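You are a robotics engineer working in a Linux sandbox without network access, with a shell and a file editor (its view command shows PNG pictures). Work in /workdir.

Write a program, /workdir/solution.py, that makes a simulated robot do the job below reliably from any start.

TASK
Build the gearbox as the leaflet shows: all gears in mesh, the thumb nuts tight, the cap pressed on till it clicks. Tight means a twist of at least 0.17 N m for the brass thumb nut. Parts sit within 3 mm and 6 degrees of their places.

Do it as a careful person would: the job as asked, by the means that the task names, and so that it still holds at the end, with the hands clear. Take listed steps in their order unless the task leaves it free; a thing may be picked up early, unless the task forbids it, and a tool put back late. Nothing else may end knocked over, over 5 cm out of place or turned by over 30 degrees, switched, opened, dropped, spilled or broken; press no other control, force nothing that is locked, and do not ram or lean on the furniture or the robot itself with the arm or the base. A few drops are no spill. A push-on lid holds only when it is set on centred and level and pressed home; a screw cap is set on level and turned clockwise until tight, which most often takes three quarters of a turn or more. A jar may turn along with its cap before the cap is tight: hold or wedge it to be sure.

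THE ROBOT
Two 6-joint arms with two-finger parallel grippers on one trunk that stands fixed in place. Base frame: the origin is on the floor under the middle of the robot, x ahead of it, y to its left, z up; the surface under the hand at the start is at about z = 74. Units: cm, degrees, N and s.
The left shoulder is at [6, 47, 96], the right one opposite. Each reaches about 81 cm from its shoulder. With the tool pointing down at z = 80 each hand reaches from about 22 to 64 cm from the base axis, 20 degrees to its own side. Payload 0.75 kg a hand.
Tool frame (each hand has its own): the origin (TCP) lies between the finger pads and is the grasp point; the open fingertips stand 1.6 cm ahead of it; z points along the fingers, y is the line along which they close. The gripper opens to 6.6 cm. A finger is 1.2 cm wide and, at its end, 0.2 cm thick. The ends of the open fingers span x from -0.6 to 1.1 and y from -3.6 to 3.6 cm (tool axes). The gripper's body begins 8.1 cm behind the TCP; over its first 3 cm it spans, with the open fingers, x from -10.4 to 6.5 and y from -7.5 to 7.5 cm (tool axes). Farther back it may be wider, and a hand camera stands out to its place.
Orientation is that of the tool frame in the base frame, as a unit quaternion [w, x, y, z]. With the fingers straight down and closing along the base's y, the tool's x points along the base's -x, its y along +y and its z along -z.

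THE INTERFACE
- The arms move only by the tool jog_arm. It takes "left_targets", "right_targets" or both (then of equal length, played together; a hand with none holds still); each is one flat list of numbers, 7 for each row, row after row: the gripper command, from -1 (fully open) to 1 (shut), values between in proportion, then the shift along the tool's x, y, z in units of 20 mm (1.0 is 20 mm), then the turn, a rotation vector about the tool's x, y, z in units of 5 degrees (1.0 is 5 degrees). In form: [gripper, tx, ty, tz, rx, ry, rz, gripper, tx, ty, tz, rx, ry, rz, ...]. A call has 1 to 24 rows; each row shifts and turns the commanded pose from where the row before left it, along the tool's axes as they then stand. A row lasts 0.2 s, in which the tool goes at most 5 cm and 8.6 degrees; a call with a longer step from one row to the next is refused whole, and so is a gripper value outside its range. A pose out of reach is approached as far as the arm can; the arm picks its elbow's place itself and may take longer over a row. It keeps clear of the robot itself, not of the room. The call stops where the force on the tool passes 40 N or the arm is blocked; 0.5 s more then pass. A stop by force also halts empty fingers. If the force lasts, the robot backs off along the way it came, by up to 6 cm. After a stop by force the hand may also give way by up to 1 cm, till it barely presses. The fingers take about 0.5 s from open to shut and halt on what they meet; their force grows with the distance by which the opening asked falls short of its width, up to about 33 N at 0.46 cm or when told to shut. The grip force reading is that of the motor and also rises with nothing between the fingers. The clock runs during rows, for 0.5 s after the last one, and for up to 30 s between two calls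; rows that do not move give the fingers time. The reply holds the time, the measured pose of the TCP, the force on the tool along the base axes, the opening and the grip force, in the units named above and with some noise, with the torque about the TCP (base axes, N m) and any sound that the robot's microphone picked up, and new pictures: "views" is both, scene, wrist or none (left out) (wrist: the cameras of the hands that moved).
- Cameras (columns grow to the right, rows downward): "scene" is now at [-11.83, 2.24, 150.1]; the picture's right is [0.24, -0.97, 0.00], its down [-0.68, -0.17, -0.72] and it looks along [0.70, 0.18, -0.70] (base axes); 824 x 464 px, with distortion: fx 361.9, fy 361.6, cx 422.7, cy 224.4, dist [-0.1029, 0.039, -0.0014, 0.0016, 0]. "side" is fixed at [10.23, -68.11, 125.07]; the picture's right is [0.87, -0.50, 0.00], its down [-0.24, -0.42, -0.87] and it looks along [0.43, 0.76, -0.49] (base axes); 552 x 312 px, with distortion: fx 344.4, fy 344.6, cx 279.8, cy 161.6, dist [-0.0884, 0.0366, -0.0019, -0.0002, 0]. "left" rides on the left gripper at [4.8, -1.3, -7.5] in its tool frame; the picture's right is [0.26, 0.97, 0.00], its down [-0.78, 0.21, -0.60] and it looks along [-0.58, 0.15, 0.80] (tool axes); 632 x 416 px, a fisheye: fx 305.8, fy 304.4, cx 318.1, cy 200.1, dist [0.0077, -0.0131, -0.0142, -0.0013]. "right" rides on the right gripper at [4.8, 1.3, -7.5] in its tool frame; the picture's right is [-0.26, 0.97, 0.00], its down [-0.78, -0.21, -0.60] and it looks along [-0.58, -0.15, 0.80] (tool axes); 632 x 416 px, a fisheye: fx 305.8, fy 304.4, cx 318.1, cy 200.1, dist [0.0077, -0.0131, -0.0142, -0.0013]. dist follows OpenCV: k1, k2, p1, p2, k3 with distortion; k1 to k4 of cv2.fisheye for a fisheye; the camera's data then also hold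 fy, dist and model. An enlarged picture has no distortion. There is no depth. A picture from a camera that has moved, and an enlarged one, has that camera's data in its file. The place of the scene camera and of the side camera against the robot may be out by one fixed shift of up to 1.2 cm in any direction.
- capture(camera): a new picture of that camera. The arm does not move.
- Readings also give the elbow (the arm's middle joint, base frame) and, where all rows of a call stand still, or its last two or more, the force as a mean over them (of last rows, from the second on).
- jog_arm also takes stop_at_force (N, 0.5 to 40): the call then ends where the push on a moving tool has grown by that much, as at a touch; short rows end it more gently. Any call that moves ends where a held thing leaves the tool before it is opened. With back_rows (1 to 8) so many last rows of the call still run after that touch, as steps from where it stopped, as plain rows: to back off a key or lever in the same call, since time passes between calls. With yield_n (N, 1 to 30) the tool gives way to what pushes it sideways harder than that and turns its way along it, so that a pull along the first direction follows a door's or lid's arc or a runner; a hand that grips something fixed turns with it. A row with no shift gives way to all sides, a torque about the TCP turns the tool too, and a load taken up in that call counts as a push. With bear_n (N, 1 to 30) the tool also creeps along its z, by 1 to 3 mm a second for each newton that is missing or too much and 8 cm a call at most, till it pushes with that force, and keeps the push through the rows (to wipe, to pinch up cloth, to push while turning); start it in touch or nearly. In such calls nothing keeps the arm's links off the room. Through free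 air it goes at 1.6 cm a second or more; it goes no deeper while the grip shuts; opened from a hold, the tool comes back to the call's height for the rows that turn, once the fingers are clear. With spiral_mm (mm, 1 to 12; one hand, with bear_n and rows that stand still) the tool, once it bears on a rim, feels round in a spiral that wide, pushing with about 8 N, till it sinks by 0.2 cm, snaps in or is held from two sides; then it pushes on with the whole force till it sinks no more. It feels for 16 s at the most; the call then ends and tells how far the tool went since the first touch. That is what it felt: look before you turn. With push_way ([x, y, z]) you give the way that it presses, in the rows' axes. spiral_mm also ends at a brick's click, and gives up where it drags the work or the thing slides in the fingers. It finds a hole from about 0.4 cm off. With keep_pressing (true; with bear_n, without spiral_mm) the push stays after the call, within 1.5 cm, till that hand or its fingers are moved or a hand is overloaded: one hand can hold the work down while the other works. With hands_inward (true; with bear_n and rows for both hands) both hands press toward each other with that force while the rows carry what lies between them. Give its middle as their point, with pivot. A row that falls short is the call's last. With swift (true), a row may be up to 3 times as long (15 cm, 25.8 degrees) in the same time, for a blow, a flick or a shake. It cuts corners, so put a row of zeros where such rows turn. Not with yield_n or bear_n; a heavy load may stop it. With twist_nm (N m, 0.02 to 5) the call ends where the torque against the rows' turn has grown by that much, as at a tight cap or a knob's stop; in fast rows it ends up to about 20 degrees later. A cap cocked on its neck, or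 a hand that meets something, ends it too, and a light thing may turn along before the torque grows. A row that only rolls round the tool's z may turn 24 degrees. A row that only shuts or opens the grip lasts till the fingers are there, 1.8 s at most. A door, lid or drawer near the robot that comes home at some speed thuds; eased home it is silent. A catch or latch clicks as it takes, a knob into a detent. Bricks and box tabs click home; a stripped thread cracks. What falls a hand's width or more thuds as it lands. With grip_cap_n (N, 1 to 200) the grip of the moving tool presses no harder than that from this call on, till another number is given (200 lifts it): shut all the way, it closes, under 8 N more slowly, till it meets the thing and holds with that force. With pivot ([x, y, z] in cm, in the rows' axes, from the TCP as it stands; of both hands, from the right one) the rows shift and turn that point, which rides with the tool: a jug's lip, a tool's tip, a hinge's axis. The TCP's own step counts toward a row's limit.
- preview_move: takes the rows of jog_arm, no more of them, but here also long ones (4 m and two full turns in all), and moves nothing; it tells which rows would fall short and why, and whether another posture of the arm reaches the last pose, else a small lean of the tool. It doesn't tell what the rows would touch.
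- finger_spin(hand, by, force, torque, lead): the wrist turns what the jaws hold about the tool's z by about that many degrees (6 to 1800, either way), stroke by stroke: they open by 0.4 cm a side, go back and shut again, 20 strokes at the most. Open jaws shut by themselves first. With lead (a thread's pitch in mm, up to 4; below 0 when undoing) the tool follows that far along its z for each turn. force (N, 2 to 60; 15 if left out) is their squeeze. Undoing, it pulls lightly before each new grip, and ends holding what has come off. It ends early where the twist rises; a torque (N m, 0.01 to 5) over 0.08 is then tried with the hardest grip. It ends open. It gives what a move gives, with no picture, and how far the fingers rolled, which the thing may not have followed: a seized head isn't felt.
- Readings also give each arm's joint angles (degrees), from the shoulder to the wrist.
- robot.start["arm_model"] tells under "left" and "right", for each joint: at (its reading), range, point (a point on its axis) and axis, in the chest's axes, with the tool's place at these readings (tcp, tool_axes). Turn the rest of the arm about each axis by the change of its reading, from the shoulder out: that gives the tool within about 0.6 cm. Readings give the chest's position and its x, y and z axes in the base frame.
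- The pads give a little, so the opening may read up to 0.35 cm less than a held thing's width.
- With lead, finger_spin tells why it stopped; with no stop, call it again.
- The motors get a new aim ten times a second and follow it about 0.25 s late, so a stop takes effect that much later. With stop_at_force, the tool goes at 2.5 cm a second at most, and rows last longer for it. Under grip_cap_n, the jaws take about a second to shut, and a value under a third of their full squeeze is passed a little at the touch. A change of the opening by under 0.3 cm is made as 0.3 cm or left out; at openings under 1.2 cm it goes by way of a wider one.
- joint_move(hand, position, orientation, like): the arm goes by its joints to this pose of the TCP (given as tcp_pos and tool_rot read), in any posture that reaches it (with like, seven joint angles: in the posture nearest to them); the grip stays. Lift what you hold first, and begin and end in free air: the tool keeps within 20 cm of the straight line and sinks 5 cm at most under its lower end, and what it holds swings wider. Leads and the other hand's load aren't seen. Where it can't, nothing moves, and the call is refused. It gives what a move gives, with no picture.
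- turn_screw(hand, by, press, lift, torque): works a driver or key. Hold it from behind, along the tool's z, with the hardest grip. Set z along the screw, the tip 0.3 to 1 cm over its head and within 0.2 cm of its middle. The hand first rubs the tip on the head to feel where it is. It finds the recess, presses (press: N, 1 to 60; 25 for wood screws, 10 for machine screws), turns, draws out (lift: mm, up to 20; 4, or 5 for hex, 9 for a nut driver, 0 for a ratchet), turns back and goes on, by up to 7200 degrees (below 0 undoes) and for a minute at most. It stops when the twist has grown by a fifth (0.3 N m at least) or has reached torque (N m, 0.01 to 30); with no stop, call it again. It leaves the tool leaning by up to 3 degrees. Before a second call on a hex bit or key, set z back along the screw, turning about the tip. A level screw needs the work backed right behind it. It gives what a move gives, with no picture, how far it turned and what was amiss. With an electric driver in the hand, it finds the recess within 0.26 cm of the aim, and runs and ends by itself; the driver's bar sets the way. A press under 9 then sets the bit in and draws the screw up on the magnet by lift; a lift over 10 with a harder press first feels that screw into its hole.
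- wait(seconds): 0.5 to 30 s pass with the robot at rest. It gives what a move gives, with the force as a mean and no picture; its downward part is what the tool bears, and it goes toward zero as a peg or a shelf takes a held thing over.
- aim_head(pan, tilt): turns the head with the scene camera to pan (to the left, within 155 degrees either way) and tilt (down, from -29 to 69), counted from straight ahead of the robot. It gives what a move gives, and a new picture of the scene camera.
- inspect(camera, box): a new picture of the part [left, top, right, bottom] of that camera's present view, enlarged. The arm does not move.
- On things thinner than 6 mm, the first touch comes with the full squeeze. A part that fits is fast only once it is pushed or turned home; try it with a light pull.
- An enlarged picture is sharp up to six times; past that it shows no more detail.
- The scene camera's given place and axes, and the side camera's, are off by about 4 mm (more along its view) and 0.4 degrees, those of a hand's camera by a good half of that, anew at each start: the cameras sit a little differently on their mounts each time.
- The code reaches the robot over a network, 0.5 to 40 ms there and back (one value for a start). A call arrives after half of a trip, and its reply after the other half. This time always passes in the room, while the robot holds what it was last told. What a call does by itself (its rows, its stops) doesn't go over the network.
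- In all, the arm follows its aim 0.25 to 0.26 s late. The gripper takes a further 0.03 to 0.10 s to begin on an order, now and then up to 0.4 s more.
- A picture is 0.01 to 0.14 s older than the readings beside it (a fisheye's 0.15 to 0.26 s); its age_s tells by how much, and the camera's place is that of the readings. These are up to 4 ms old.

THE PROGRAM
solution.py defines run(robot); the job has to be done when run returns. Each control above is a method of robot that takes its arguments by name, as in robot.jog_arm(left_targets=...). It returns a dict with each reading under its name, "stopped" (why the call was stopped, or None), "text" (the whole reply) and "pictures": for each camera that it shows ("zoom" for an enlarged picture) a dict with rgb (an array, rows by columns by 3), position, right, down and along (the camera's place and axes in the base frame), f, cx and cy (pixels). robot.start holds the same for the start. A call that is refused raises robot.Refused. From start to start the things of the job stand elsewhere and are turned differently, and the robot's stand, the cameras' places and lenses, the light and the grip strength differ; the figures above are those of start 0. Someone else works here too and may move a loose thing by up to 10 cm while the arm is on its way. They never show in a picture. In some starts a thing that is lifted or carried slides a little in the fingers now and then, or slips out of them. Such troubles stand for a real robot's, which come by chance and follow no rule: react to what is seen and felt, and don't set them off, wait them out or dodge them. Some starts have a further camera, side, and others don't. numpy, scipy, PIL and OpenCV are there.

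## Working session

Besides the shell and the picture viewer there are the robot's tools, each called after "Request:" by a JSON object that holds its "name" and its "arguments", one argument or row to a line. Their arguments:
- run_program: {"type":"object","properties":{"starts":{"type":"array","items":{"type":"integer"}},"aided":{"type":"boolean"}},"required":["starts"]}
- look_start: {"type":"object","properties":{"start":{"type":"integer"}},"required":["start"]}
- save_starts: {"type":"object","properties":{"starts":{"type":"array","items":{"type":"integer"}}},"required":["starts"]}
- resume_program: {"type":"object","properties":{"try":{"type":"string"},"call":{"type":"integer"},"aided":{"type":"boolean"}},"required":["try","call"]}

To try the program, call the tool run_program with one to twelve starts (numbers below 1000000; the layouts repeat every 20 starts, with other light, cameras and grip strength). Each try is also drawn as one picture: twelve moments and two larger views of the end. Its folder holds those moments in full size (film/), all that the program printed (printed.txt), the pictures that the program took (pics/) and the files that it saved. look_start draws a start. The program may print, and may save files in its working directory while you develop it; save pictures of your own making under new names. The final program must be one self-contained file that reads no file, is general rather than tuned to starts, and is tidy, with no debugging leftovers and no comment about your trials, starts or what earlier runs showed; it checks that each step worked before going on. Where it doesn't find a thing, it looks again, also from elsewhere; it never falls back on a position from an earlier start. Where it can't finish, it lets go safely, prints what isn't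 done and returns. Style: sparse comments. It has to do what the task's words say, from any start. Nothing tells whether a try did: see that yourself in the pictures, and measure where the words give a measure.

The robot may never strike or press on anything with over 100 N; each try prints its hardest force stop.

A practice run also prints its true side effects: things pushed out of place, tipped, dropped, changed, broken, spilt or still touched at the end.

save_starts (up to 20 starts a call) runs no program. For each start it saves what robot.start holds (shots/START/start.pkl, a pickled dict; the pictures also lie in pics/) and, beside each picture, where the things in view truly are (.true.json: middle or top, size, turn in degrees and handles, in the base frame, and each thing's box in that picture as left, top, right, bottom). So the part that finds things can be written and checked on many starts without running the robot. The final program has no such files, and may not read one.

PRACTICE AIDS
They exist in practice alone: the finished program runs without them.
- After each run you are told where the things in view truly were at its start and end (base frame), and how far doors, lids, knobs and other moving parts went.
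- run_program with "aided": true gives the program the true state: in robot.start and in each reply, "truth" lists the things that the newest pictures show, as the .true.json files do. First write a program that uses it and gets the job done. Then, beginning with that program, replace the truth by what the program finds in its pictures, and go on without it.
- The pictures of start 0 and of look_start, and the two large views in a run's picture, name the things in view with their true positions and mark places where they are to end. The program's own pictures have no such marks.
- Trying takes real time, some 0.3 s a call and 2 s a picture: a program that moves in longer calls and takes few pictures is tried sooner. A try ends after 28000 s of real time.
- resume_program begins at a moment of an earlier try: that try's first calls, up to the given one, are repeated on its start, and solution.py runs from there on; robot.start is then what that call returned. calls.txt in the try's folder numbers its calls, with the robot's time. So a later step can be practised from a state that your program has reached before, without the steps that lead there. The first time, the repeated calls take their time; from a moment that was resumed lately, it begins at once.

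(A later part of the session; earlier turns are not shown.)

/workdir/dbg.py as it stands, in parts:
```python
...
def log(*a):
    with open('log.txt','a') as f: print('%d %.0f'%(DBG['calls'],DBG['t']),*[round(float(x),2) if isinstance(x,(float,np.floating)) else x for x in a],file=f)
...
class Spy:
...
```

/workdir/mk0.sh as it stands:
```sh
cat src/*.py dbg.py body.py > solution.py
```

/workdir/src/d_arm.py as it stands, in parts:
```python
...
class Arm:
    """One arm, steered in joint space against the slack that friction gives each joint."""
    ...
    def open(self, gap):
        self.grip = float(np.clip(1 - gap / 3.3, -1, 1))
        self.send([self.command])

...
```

View /workdir/runs/033_start105/film.png

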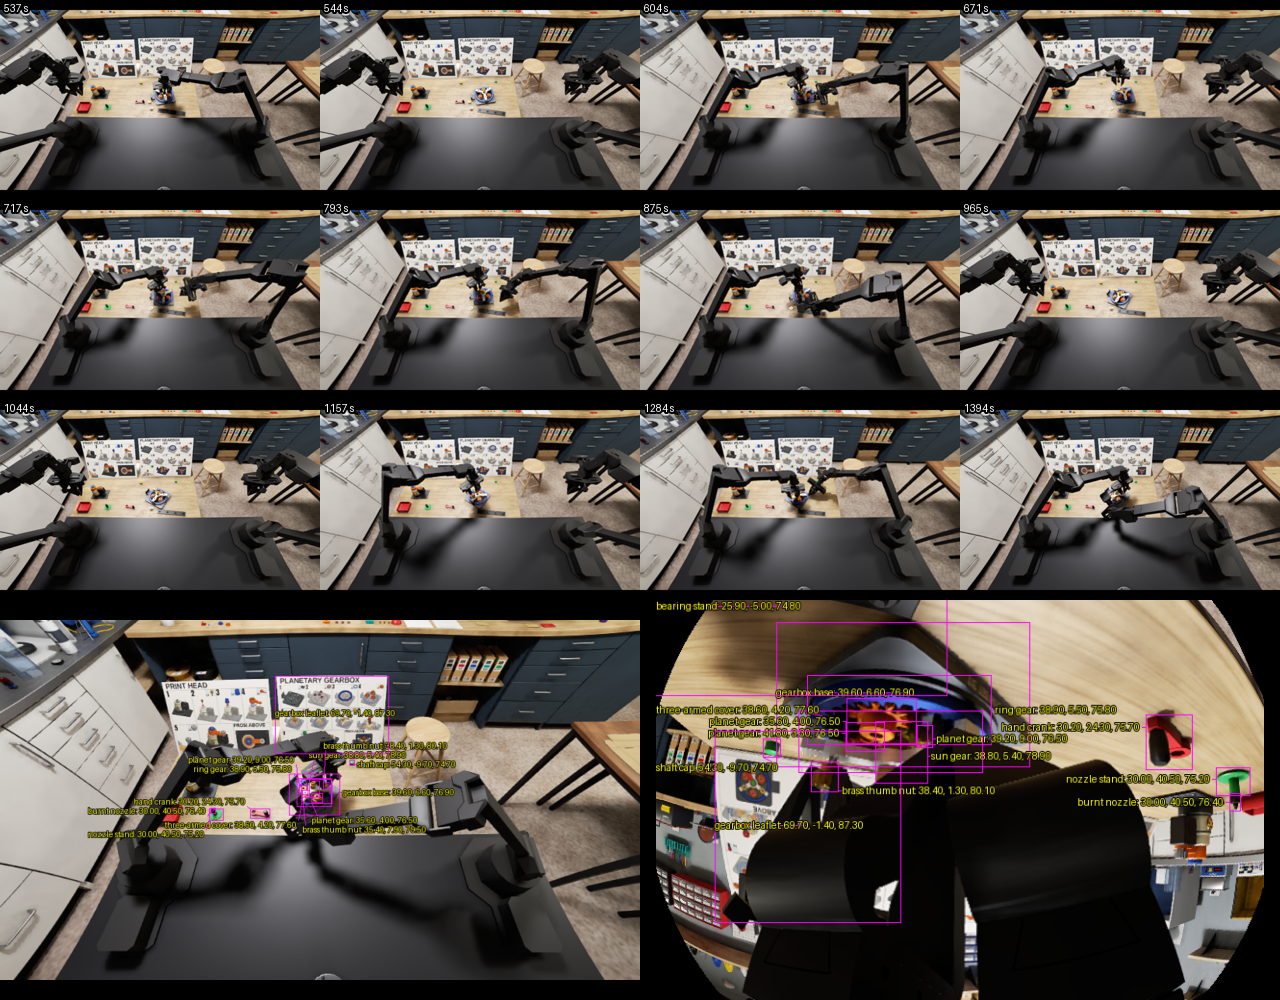

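```bash
cd /workdir && grep -v "taken" runs/033_start105/log.txt | cut -c1-200 | awk '($1>=659 && $1<=684) || ($1>=776 && $1<=780) || ($1>=582 && $1<=591)|| ($1>=867 && $1<=876)'; echo ......; grep -v "taken\|  line" runs/033_start105/log.txt | cut -c1-330 | awk '$1>=915' | grep -v "stroke False" | head -70
```

```text
582 598  gap 2.3 [-0.33 -0.55 -0.81]
582 598  travel right [ 32.5  -12.38  82.47] level 82.5
585 603    lower 0.0 [ 0.21 -1.12 14.9 ] [-5.9, -7.6, 5.4]
586 604    lower 0.0 [ 0.59 -0.4   9.83] [-4.9, -6.2, 6.9]
587 605    lower 0.0 [1.6  1.8  9.98] [-3.5, -4.7, 11.3]
588 606    lower 3.0 [1.76 1.86 9.76] [2.4, 3.6, 10.7]
589 607    lower 6.0 [1.62 1.86 9.77] [2.4, 2.9, 12.4]
590 608    lower 9.0 [1.67 1.89 9.77] [4.4, 3.9, 16.0]
591 610  stroke False 2.3 -9.14 0.09 [41.11  3.73 81.02]
659 700  base 0.56 [ 0.02 -0.06  0.02]
660 704    line [-2.19 -0.78] 13.2
661 705    line [-2.24 -0.69] 13.0
662 706    line [-2.33 -0.65] 12.8
663 706    line [-2.29 -0.7 ] 12.9
664 707    line [-2.18 -0.72] 12.9
665 708    line [-2.23 -0.75] 13.0
666 708    line [-2.03 -0.88] 13.0
667 709    line [-1.02 -0.31] 13.2
671 712  dip [ -0.53   5.62 -23.93]
672 713  gap 2.04 [ -1.13   6.17 -26.88]
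672 713  travel right [ 32.55 -12.41  82.51] level 82.5
675 719    lower 0.0 [ 0.94  3.73 28.79] [5.0, 4.7, -1.0]
676 720    lower 0.0 [ 1.16  5.48 28.91] [1.8, 2.6, 3.3]
677 721    lower 3.0 [-1.59  1.48 25.39] [3.7, 5.1, -0.2]
678 722    lower 3.0 [-0.79  2.31 23.28] [-6.2, -6.8, 4.4]
679 723    lower 3.0 [-0.75  2.25 23.09] [-1.2, -1.8, 2.5]
680 724    lower 6.0 [-0.56  2.1  22.93] [-1.6, 0.0, 4.1]
681 725    lower 9.0 [-2.21  0.37 19.19] [-2.5, -2.4, 2.9]
682 726    lower 9.0 [-2.86 -1.29  9.75] [-6.2, -6.0, 5.6]
683 727    lower 9.0 [-3.05 -0.63  6.49] [-15.5, -18.8, 18.9]
684 728    lower 9.0 [-2.84 -0.42  6.36] [-16.8, -23.7, 24.2]
776 861  gap 2.3 [ 0.11  0.24 -1.17]
776 861  travel right [30.18 -9.7  82.41] level 82.4
780 872  stroke False 2.3 -9.38 0.13 [40.99  4.77 80.9 ]
867 998  gap 2.27 [-0.49 -0.49  1.35]
867 998  travel right [ 40.71 -10.73  82.24] level 82.2
870 1003    lower 0.0 [-1.65  1.25 15.03] [-10.8, -6.1, 4.0]
871 1004    lower 0.0 [-2.11  1.15 10.37] [-9.9, -8.6, 8.9]
872 1005    lower 0.0 [-1.28  2.2  10.09] [-13.4, -9.9, 13.9]
873 1006    lower 3.0 [-1.21  2.23 10.06] [5.2, 3.8, 9.8]
874 1007    lower 6.0 [-1.2   2.19 10.07] [1.0, 2.8, 13.3]
875 1008    lower 9.0 [-1.19  2.13 10.04] [-3.5, -1.2, 16.2]
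876 1009   STOPPED jog_arm stopped in row 2 (left hand): the torque grew by the amount asked; the commanded pose is now the measured one
876 1009  stroke True 2.21 74.98 -0.22 [40.77  4.86 81.08]
......
915 1044  find_base 0.44 0.48 [ 0.12  1.38 -0.   -0.   -0.   -3.68] [ 0.2   1.38 -0.    0.    0.   -6.02]
915 1044 survey [('crank', [30.3, 26.1]), ('cap', [53.9, -9.9]), ('nut', [28.4, 8.6]), ('nut', [52.0, 18.4])]
915 1044  travel left [41.4   6.27 85.25] level 85.2
918 1055  base 0.45 [ 0.24  0.02 -2.53]
918 1055  measure nut 0.68 [-0.    0.01  0.01 -0.5   0.03  0.  ]
918 1055   TRUE brass thumb nut [41.9, 6.4, 79.5] 159.0 tilt 0 [78.7, 80.3]
918 1055 STEADY [np.float64(3.1900389392123762)] left (-160, 10) [29.68  2.14 75.44] 30.0 [34.92 21.49 24.82]
918 1055  travel left [41.62  6.12 85.54] level 85.4
921 1066  base 0.42 [0.02 0.01 0.06]
925 1073  dip [ 0.39 -0.11  1.08]
926 1074  gap 2.3 [ 0.35 -0.07  0.69]
926 1074  travel right [24.6   0.32 82.65] level 82.6
929 1080    lower 0.0 [-2.06  1.38 11.28] [-4.9, -12.9, 6.9]
930 1081    lower 0.0 [-0.48  3.05 10.98] [-3.9, -4.2, 21.2]
931 1082    lower 3.0 [-0.81  3.07 11.01] [1.1, 7.9, 14.1]
932 1083    lower 6.0 [-1.06  3.22 10.94] [0.4, 8.9, 19.0]
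933 1084    lower 9.0 [-1.33  3.27 10.89] [0.6, 7.6, 20.8]
934 1085   STOPPED jog_arm stopped in row 3 (left hand): the torque grew by the amount asked; the commanded pose is now the measured one
934 1085  stroke True 2.18 64.81 -0.22 [41.28  5.93 81.01]
960 1106  twist 0.04 [0.19, 0.02, 0.06, 0.11, 0.1, 0.33, 0.34, 0.31, 0.31, 0.26, 0.13, 0.11, 0.09, 0.19, 0.19, 0.22, -0.01, 0.02] 23.0
963 1110  travel right [ 20. -40. 105.] level 82.9
968 1116  base 0.41 [ 0.03  0.41 -3.43]
968 1116  measure nut 0.68 [ 0.    0.02  0.03 -0.64  0.17  0.  ]
968 1116   TRUE brass thumb nut [42.1, 6.6, 79.5] 155.0 tilt 0 [78.7, 80.3]
968 1116 plan nut 0.07
968 1116 PICK nut [28.43  8.62 74.14] cost 0.07 left lean 0.0 stretch 44.67 49.64
968 1116  travel left [28.69  8.47 80.49] level 86.5
971 1123  spot nut 0.66 [ 0.17  0.   -0.01  0.04  0.02  0.  ]
978 1129  dip [ 2.22 -1.32 -0.02]
979 1130  gap 2.3 [ 2.49 -1.2  -0.14]
980 1131  travel left [34.89  6.52 84.22] level 80.9
983 1134  hand nut 0.58 2.3 [-0.03 -0.    0.02  0.08  0.12  0.33]
985 1134  base 0.4 [ 0.01 -0.03 -0.23]
993 1143  dip [ 0.13 -0.32 -3.22]
994 1144    lower 0.0 [ 1.62 -1.17  0.47] [-2.4, 2.5, 6.8]
999 1148  base 0.4 [ 0.08 -0.1  -0.14]
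999 1148  measure nut 0.56 [ 0.03  0.01  0.65  0.16  0.48 -0.  ]
999 1148   TRUE brass thumb nut [34.9, 7.1, 80.1] 72.0 tilt 0 [79.3, 80.9]
999 1148   TRUE brass thumb nut [42.2, 6.5, 79.5] 155.0 tilt 0 [78.7, 80.3]
999 1148 STEADY [np.float64(3.3255223001667558)] left (-160, -60) [39.51 -3.96 75.42] 30.0 [41.27 34.81 39.49]
999 1148  travel left [34.65  6.83 85.77] level 85.4
1002 1158  base 0.43 [ 0.04 -0.01  0.1 ]
1007 1165  dip [ 0.36  1.05 -1.81]
1008 1166  gap 2.3 [ 0.45  0.87 -1.95]
1008 1166  travel right [41.84 -9.26 82.34] level 82.3
1011 1172    lower 0.0 [-2.96  9.38 38.55] [7.2, 6.9, -2.9]
1012 1173    lower 0.0 [-1.43 11.56 41.26] [2.6, 3.1, 1.4]
1013 1174    lower 3.0 [-4.6  10.45 41.21] [2.5, 2.6, 1.0]
1014 1174    lower 6.0 [-9.44  8.32 42.99] [1.1, 1.9, 3.3]
1015 1175    lower 9.0 [-10.83   4.44  39.59] [-9.5, -6.5, 3.8]
1016 1176    lower 9.0 [-10.11   4.61  30.44] [-9.9, -7.3, 3.5]
1017 1177    lower 9.0 [-10.35   5.    21.02] [-9.8, -6.7, 4.0]
1018 1178    lower 9.0 [-10.83   5.03  11.61] [-10.2, -7.6, 4.2]
1019 1179    lower 9.0 [-9.01  6.7  10.88] [-13.0, -11.8, 13.2]
1108 1298   STOPPED jog_arm stopped in row 5 (left hand): the torque grew by the amount asked; the commanded pose is now the measured one
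1108 1298  stroke True 2.24 67.21 -0.08 [34.63  6.94 80.52]
1134 1320  twist 0.01 [0.08, 0.16, 0.14, 0.16, 0.23, 0.3, 0.25, 0.23, 0.19, 0.06, 0.12, 0.12, 0.22, 0.23, 0.08, 0.04, -0.02, -0.01] 23.4
1137 1323  travel right [ 20. -40. 105.] level 83.5
1142 1330  base 0.43 [ 0.61  0.63 -0.51]
1142 1330  measure nut 0.67 [ 0.01 -0.02  0.04  0.58  0.17 -0.  ]
1142 1330   TRUE brass thumb nut [35.5, 7.7, 79.5] 67.0 tilt 0 [78.7, 80.3]
1142 1330   TRUE brass thumb nut [42.8, 7.1, 79.5] 155.0 tilt 0 [78.7, 80.3]
1142 1330 plan nut 0.29
1142 1330 PICK nut [52.03 18.4  74.14] cost 0.29 left lean 7.0 stretch 51.8 54.17
1142 1330  travel left [52.1  18.33 80.57] level 80.6
1145 1335  spot nut 0.55 [ 0.29  0.12 -0.02  0.03 -0.01  0.  ]
1155 1343  dip [-2.97  0.79 -2.34]
1156 1344  gap 2.24 [-2.97  0.77 -2.4 ]
1157 1346  travel left [38.28  0.98 84.04] level 85.0
1160 1349  hand nut 0.6 2.24 [-0.04  0.01  0.   -0.01 -0.32  0.  ]
```

```bash
cd /workdir && grep -v "taken\|  line" runs/033_start105/log.txt | cut -c1-330 | awk '$1>=1170' | head -30; sed -n '668,672p' runs/033_start105/calls.txt; cat runs/033_start105/printed.txt | head -3; ls runs/033_start105/pics | head; grep -n "def dip" -A16 src/d_arm.py | head -5
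```

```text
1170 1359  dip [-0.21 -0.84  1.38]
1171 1360    lower 0.0 [-0.11 -0.67  5.35] [3.0, -3.3, 3.7]
1172 1361    lower 0.0 [-0.17 -0.62  4.95] [-1.3, 1.0, 2.3]
1173 1362    lower 3.0 [-0.86  0.85  0.51] [-6.0, 9.8, 1.4]
1178 1366  base 0.45 [-0.11  0.11 -0.55]
1178 1366  measure nut 0.53 [ 0.01  0.01  0.64 -0.13 -0.03 -0.  ]
1178 1366   TRUE brass thumb nut [38.4, 1.3, 80.1] -84.0 tilt 0 [79.3, 80.9]
1178 1366   TRUE brass thumb nut [35.4, 7.9, 79.5] 66.0 tilt 0 [78.7, 80.3]
1178 1366   TRUE brass thumb nut [42.7, 7.2, 79.5] 154.0 tilt 0 [78.7, 80.3]
1178 1366 STEADY [np.float64(27.45211403396998)] left (-160, 10) [30.23  3.91 75.42] 38.0 [47.85 52.51 72.53]
1178 1366  travel left [38.16  1.02 85.76] level 85.3
1181 1378  base 0.41 [-0.04 -0.03  0.17]
1183 1383  dip [ 0.34  0.55 -0.74]
1184 1384  gap 2.3 [-0.09  0.66 -1.38]
1184 1384  travel right [25.04  5.51 81.97] level 84.0
1186 1389   SHORT ["right hand out of reach, approached as far as the arm can: row 3 (row 3: the arm would meet the robot's body; short by 1.5 cm and 1.0 degrees)"]
1186 1389 SETBACK the arm fell short
1187 1390   SHORT ["right hand out of reach, approached as far as the arm can: row 1 (row 1: the arm would meet the robot's body; short by 1.1 cm and 1.0 degrees)"]
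1187 1390 SETBACK the arm fell short
1188 1391   SHORT ["right hand out of reach, approached as far as the arm can: row 1 (row 1: the arm would meet the robot's body; short by 1.2 cm and 1.0 degrees)"]
1188 1391 SETBACK the arm fell short
1189 1392   SHORT ["right hand out of reach, approached as far as the arm can: row 1 (row 1: the arm would meet the robot's body; short by 1.1 cm and 1.0 degrees)"]
1189 1392 SETBACK the arm fell short
1190 1392   SHORT ["right hand out of reach, approached as far as the arm can: row 1 (row 1: the arm would meet the robot's body; short by 1.2 cm and 1.0 degrees)"]
1190 1392 SETBACK the arm fell short
1191 1393   SHORT ["right hand out of reach, approached as far as the arm can: row 1 (row 1: the arm would meet the robot's body; short by 1.1 cm and 1.0 degrees)"]
1191 1393 SETBACK the arm fell short
1191 1393 GIVE UP it failed again and again
1192 1394   SHORT ["right hand out of reach, approached as far as the arm can: row 1 (row 1: the arm would meet the robot's body; short by 1.1 cm and 1.0 degrees)"]
668 710.0 s jog_arm
669 710.7 s jog_arm
670 711.5 s jog_arm
671 712.2 s jog_arm
672 713.3 s jog_arm
setback: the nut is not tight
setback: stopped in row 1 (left hand): the held thing left the tool; the commanded pose is now the measured one
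setback: stopped in row 1 (left hand): the held thing left the tool; the commanded pose is now the measured one
1033_zoom.json
1033_zoom.png
1036_zoom.json
1036_zoom.png
1048_zoom.json
1048_zoom.png
1050_zoom.json
1050_zoom.png
1064_zoom.json
1064_zoom.png
219:    def dip(self, goal, point, spare, beyond):
220-        """Lowers `point` to within `spare` of its height at `goal` by the shoulder alone, which keeps it in line."""
221-        middle, play = self.slack.mean(0), 0.2 * np.ptp(self.slack, axis=0)
222-        command = self.q + np.clip(self.command - self.q, middle - play, middle + play)
223-        command[1] = self.command[1]
```

```bash
cd /workdir && ls -l --time-style=full-iso runs/033_start105/ runs/033_start105/s | awk '{print $6,$7,$9}' | sed -n '2,14p;$p'; ls -l --time-style=full-iso solution.py runs/017_start10[1-4]/printed.txt runs/017_start110/printed.txt runs/017_start101/solution.py | awk '{print $6,$7,$9}'; nproc
```

```text
  
1970-01-01 00:00:00.000000000 calls.txt
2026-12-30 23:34:41.681582123 cp_0968_nut.pkl
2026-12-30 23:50:04.441188468 cp_1142_nut.pkl
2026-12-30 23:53:18.777196664 film
1970-01-01 00:00:00.000000000 film.png
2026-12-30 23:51:53.294521460 log.txt
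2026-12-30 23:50:58.567297406 pics
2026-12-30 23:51:53.294521460 printed.txt
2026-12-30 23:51:01.181190861 s
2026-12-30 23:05:35.595138296 solution.py
  
  
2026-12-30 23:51:01.185190861 1181_base.pk
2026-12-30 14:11:46.227724955 runs/017_start101/printed.txt
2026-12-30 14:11:45.895535156 runs/017_start101/solution.py
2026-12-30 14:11:46.411724963 runs/017_start102/printed.txt
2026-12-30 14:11:26.354397169 runs/017_start103/printed.txt
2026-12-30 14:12:02.531299765 runs/017_start104/printed.txt
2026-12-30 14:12:05.852863170 runs/017_start110/printed.txt
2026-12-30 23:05:22.825075362 solution.py
2
```

```bash
cd /workdir && python3 - <<'E'
import glob,os,re
for run in ('033_start105','027_start105','026_start105'):
    T={int(l.split()[0]):float(l.split()[1]) for l in open(f'runs/{run}/calls.txt') if re.match(r'\d+ [\d.]+ s',l)}
    fs=sorted(glob.glob(f'runs/{run}/s/*.jpg'),key=os.path.getmtime); last=None; out=[]
    for f in fs:
        c=int(os.path.basename(f)[:4]); t=os.path.getmtime(f)
        if c in T and last and c-last[0]>12: out.append('%d-%d %.0fs sim %.0f real'%(last[0],c,T[c]-T[last[0]],t-last[1]))
        last=(c,t) if c in T else last
    print(run,' | '.join(out))
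E
```

```text
033_start105 573-641 80s sim 362 real | 641-656 22s sim 25 real | 659-710 62s sim 205 real | 713-767 67s sim 237 real | 770-842 101s sim 320 real | 842-857 23s sim 26 real | 860-918 66s sim 227 real | 921-968 50s sim 202 real | 985-999 14s sim 24 real | 1002-1142 172s sim 869 real | 1145-1160 14s sim 10 real | 1162-1178 16s sim 25 real
027_start105 347-366 16s sim 25 real | 369-383 13s sim 15 real | 385-403 16s sim 37 real | 419-434 14s sim 35 real | 451-469 16s sim 38 real | 481-499 17s sim 47 real | 503-517 12s sim 13 real | 519-534 16s sim 57 real | 534-550 16s sim 65 real | 550-564 16s sim 54 real | 564-581 19s sim 72 real
026_start105 65-78 12s sim 10 real | 92-112 18s sim 20 real | 116-129 11s sim 11 real | 131-145 12s sim 14 real | 156-179 20s sim 22 real | 182-196 12s sim 11 real | 198-216 15s sim 19 real | 216-232 14s sim 13 real | 243-263 19s sim 22 real | 263-282 18s sim 22 real | 295-308 11s sim 12 real | 308-334 23s sim 26 real
```

```bash
cd /workdir
cat > body.py <<'E'
def run(robot):
    robot=Spy(robot); L,R=Arm(robot,'left'),Arm(robot,'right')
    def both(n,r): log(n,r['left_tcp_pos'],r['right_tcp_pos'],r['left_joint angles'][6],r['right_contact_force'],r['t'],r['stopped'])
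    both('start',robot.start)
    for pace in (24,45,70):
        try:
            n=int(140/pace)
            both('swift%d'%pace,robot.jog_arm(views='none',left_targets=[0,0,0,0,0,0,pace/5-.01]*n,swift=True))
            both('back',robot.jog_arm(views='none',left_targets=[0,0,0,0,0,0,-pace/5+.01]*n,swift=True))
        except robot.Refused as e: log('refused',pace,e)
    both('rows',robot.jog_arm(views='none',left_targets=[1,0,0,0,0,0,0]+[.1,0,0,0,0,0,0]+[0,0,0,0,0,0,0]))
    # small command offset on the right, inside its deadband, then stops on the left
    both('right up',robot.jog_arm(views='none',right_targets=[-1,0,0,-1,0,0,0]*2))
    for k in range(4):
        both('left stop',robot.jog_arm(views='none',left_targets=[0,.5*(-1)**k,0,0,0,0,0]*6,stop_at_force=0.5))
        both('right down 5mm',robot.jog_arm(views='none',right_targets=[-1,0,0,.25,0,0,0]))
E
sh mk0.sh
```

```text
(no output)
```

Request:
{"name": "run_program", "arguments": {
  "starts": [105],
  "aided": true
}}

```text
start 105: the program ran to its end; ended at 13 s after 14 calls; force stops 0; side effects: none; picture: runs/034_start105/film.png
truly, at the start (base frame, cm): gearbox base middle [46.5, 4.8, 76.9], turned -79.0 degrees; skate bearing middle [28.3, 2.7, 75.5], turned -100.0 degrees; skate bearing middle [27.3, -2.6, 75.5], turned -100.0 degrees; skate bearing middle [26.4, -7.9, 75.5], turned -100.0 degrees; skate bearing middle [25.4, -13.2, 75.5], turned -100.0 degrees; ring gear middle [49.1, 29.8, 74.6], turned 5.0 degrees; planet gear middle [27.0, 32.9, 75.1], turned -46.0 degrees; planet gear middle [26.5, 25.7, 75.1], turned -102.0 degrees; planet gear middle [26.7, 18.5, 75.1], turned -90.0 degrees; sun gear middle [35.4, 31.1, 77.6], turned 40.0 degrees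; three-armed cover middle [43.0, -15.1, 75.1], turned 26.0 degrees; hand crank middle [34.3, 17.7, 75.7], turned -92.0 degrees; brass thumb nut middle [52.5, 18.7, 74.8], turned -65.0 degrees; brass thumb nut middle [28.8, 9.0, 74.8], turned 90.0 degrees; brass thumb nut middle [34.0, 10.5, 74.8], turned -117.0 degrees; shaft cap middle [54.3, -9.7, 74.7], turned 152.0 degrees
truly, at the end (base frame, cm): gearbox base middle [46.5, 4.8, 76.9], turned -79.0 degrees; skate bearing middle [28.3, 2.7, 75.5], turned -100.0 degrees; skate bearing middle [27.3, -2.6, 75.5], turned -100.0 degrees; skate bearing middle [26.4, -7.9, 75.5], turned -100.0 degrees; skate bearing middle [25.4, -13.2, 75.5], turned -100.0 degrees; ring gear middle [49.1, 29.8, 74.6], turned 5.0 degrees; planet gear middle [27.0, 32.9, 75.1], turned -46.0 degrees; planet gear middle [26.5, 25.7, 75.1], turned -102.0 degrees; planet gear middle [26.7, 18.5, 75.1], turned -90.0 degrees; sun gear middle [35.4, 31.1, 77.6], turned 40.0 degrees; three-armed cover middle [43.0, -15.1, 75.1], turned 26.0 degrees; hand crank middle [34.3, 17.7, 75.7], turned -92.0 degrees; brass thumb nut middle [52.5, 18.7, 74.8], turned -65.0 degrees; brass thumb nut middle [28.8, 9.0, 74.8], turned 90.0 degrees; brass thumb nut middle [34.0, 10.5, 74.8], turned -117.0 degrees; shaft cap middle [54.3, -9.7, 74.7], turned 152.0 degrees
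```

```bash
cd /workdir && cut -c1-250 runs/034_start105/log.txt
```

```text
0 0 start [34.46, 23.7, 105.96] [34.98, -5.41, 101.88] 39.2 [-0.5, -1.2, 0.3] 0.0 None
1 2 swift24 [34.46, 23.68, 105.95] [34.98, -5.43, 101.88] -79.8 [0.8, 2.6, 0.7] 1.6 None
2 3 back [34.47, 23.68, 105.95] [34.98, -5.43, 101.88] 38.4 [1.0, 2.3, 1.0] 3.1 None
2 3 refused 45 row 1 steps farther than a row can; nothing moved
2 3 refused 70 row 1 steps farther than a row can; nothing moved
3 5 rows [34.47, 23.68, 105.95] [34.98, -5.43, 101.87] 39.1 [1.8, 1.8, 1.3] 4.7 None
4 6 right up [34.48, 23.68, 105.96] [34.9, -5.57, 106.34] 39.1 [-10.9, -16.4, -8.5] 5.7 None
5 7   STOPPED jog_arm stopped in row 1 (left hand): the force on the tool changed by as much as was asked; the commanded pose now lies on the row's line, as far along as the tool got
5 7 left stop [34.36, 23.64, 105.87] [34.9, -5.57, 106.39] 39.3 [0.2, 1.2, 0.6] 6.6 stopped in row 1 (left hand): the force on the tool changed by as much as was asked; the commanded pose now lies on the row's line, as far along as the tool got
6 7 right down 5mm [34.37, 23.64, 105.88] [34.98, -5.45, 105.52] 39.3 [8.7, 13.4, 6.6] 7.3 None
7 8   STOPPED jog_arm stopped in row 1 (left hand): the force on the tool changed by as much as was asked; the commanded pose now lies on the row's line, as far along as the tool got
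7 8 left stop [34.54, 23.68, 106.0] [34.97, -5.45, 105.49] 39.1 [1.5, 3.2, 2.7] 8.3 stopped in row 1 (left hand): the force on the tool changed by as much as was asked; the commanded pose now lies on the row's line, as far along as the tool got
8 9 right down 5mm [34.53, 23.68, 105.99] [35.03, -5.39, 104.45] 39.1 [7.8, 11.9, 5.8] 9.1 None
9 10   STOPPED jog_arm stopped in row 1 (left hand): the force on the tool changed by as much as was asked; the commanded pose now lies on the row's line, as far along as the tool got
9 10 left stop [34.35, 23.66, 105.82] [35.03, -5.39, 104.44] 39.3 [5.6, 8.8, 5.5] 10.0 stopped in row 1 (left hand): the force on the tool changed by as much as was asked; the commanded pose now lies on the row's line, as far along as the tool got
10 11 right down 5mm [34.36, 23.66, 105.85] [35.09, -5.28, 103.68] 39.3 [7.2, 11.2, 5.7] 11.0 None
11 12   STOPPED jog_arm stopped in row 1 (left hand): the force on the tool changed by as much as was asked; the commanded pose now lies on the row's line, as far along as the tool got
11 12 left stop [34.48, 23.66, 106.04] [35.07, -5.3, 103.53] 39.1 [6.3, 10.5, 6.4] 11.9 stopped in row 1 (left hand): the force on the tool changed by as much as was asked; the commanded pose now lies on the row's line, as far along as the tool got
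12 13 right down 5mm [34.48, 23.66, 106.03] [35.1, -5.29, 102.7] 39.1 [8.8, 12.3, 5.4] 12.6 None
```

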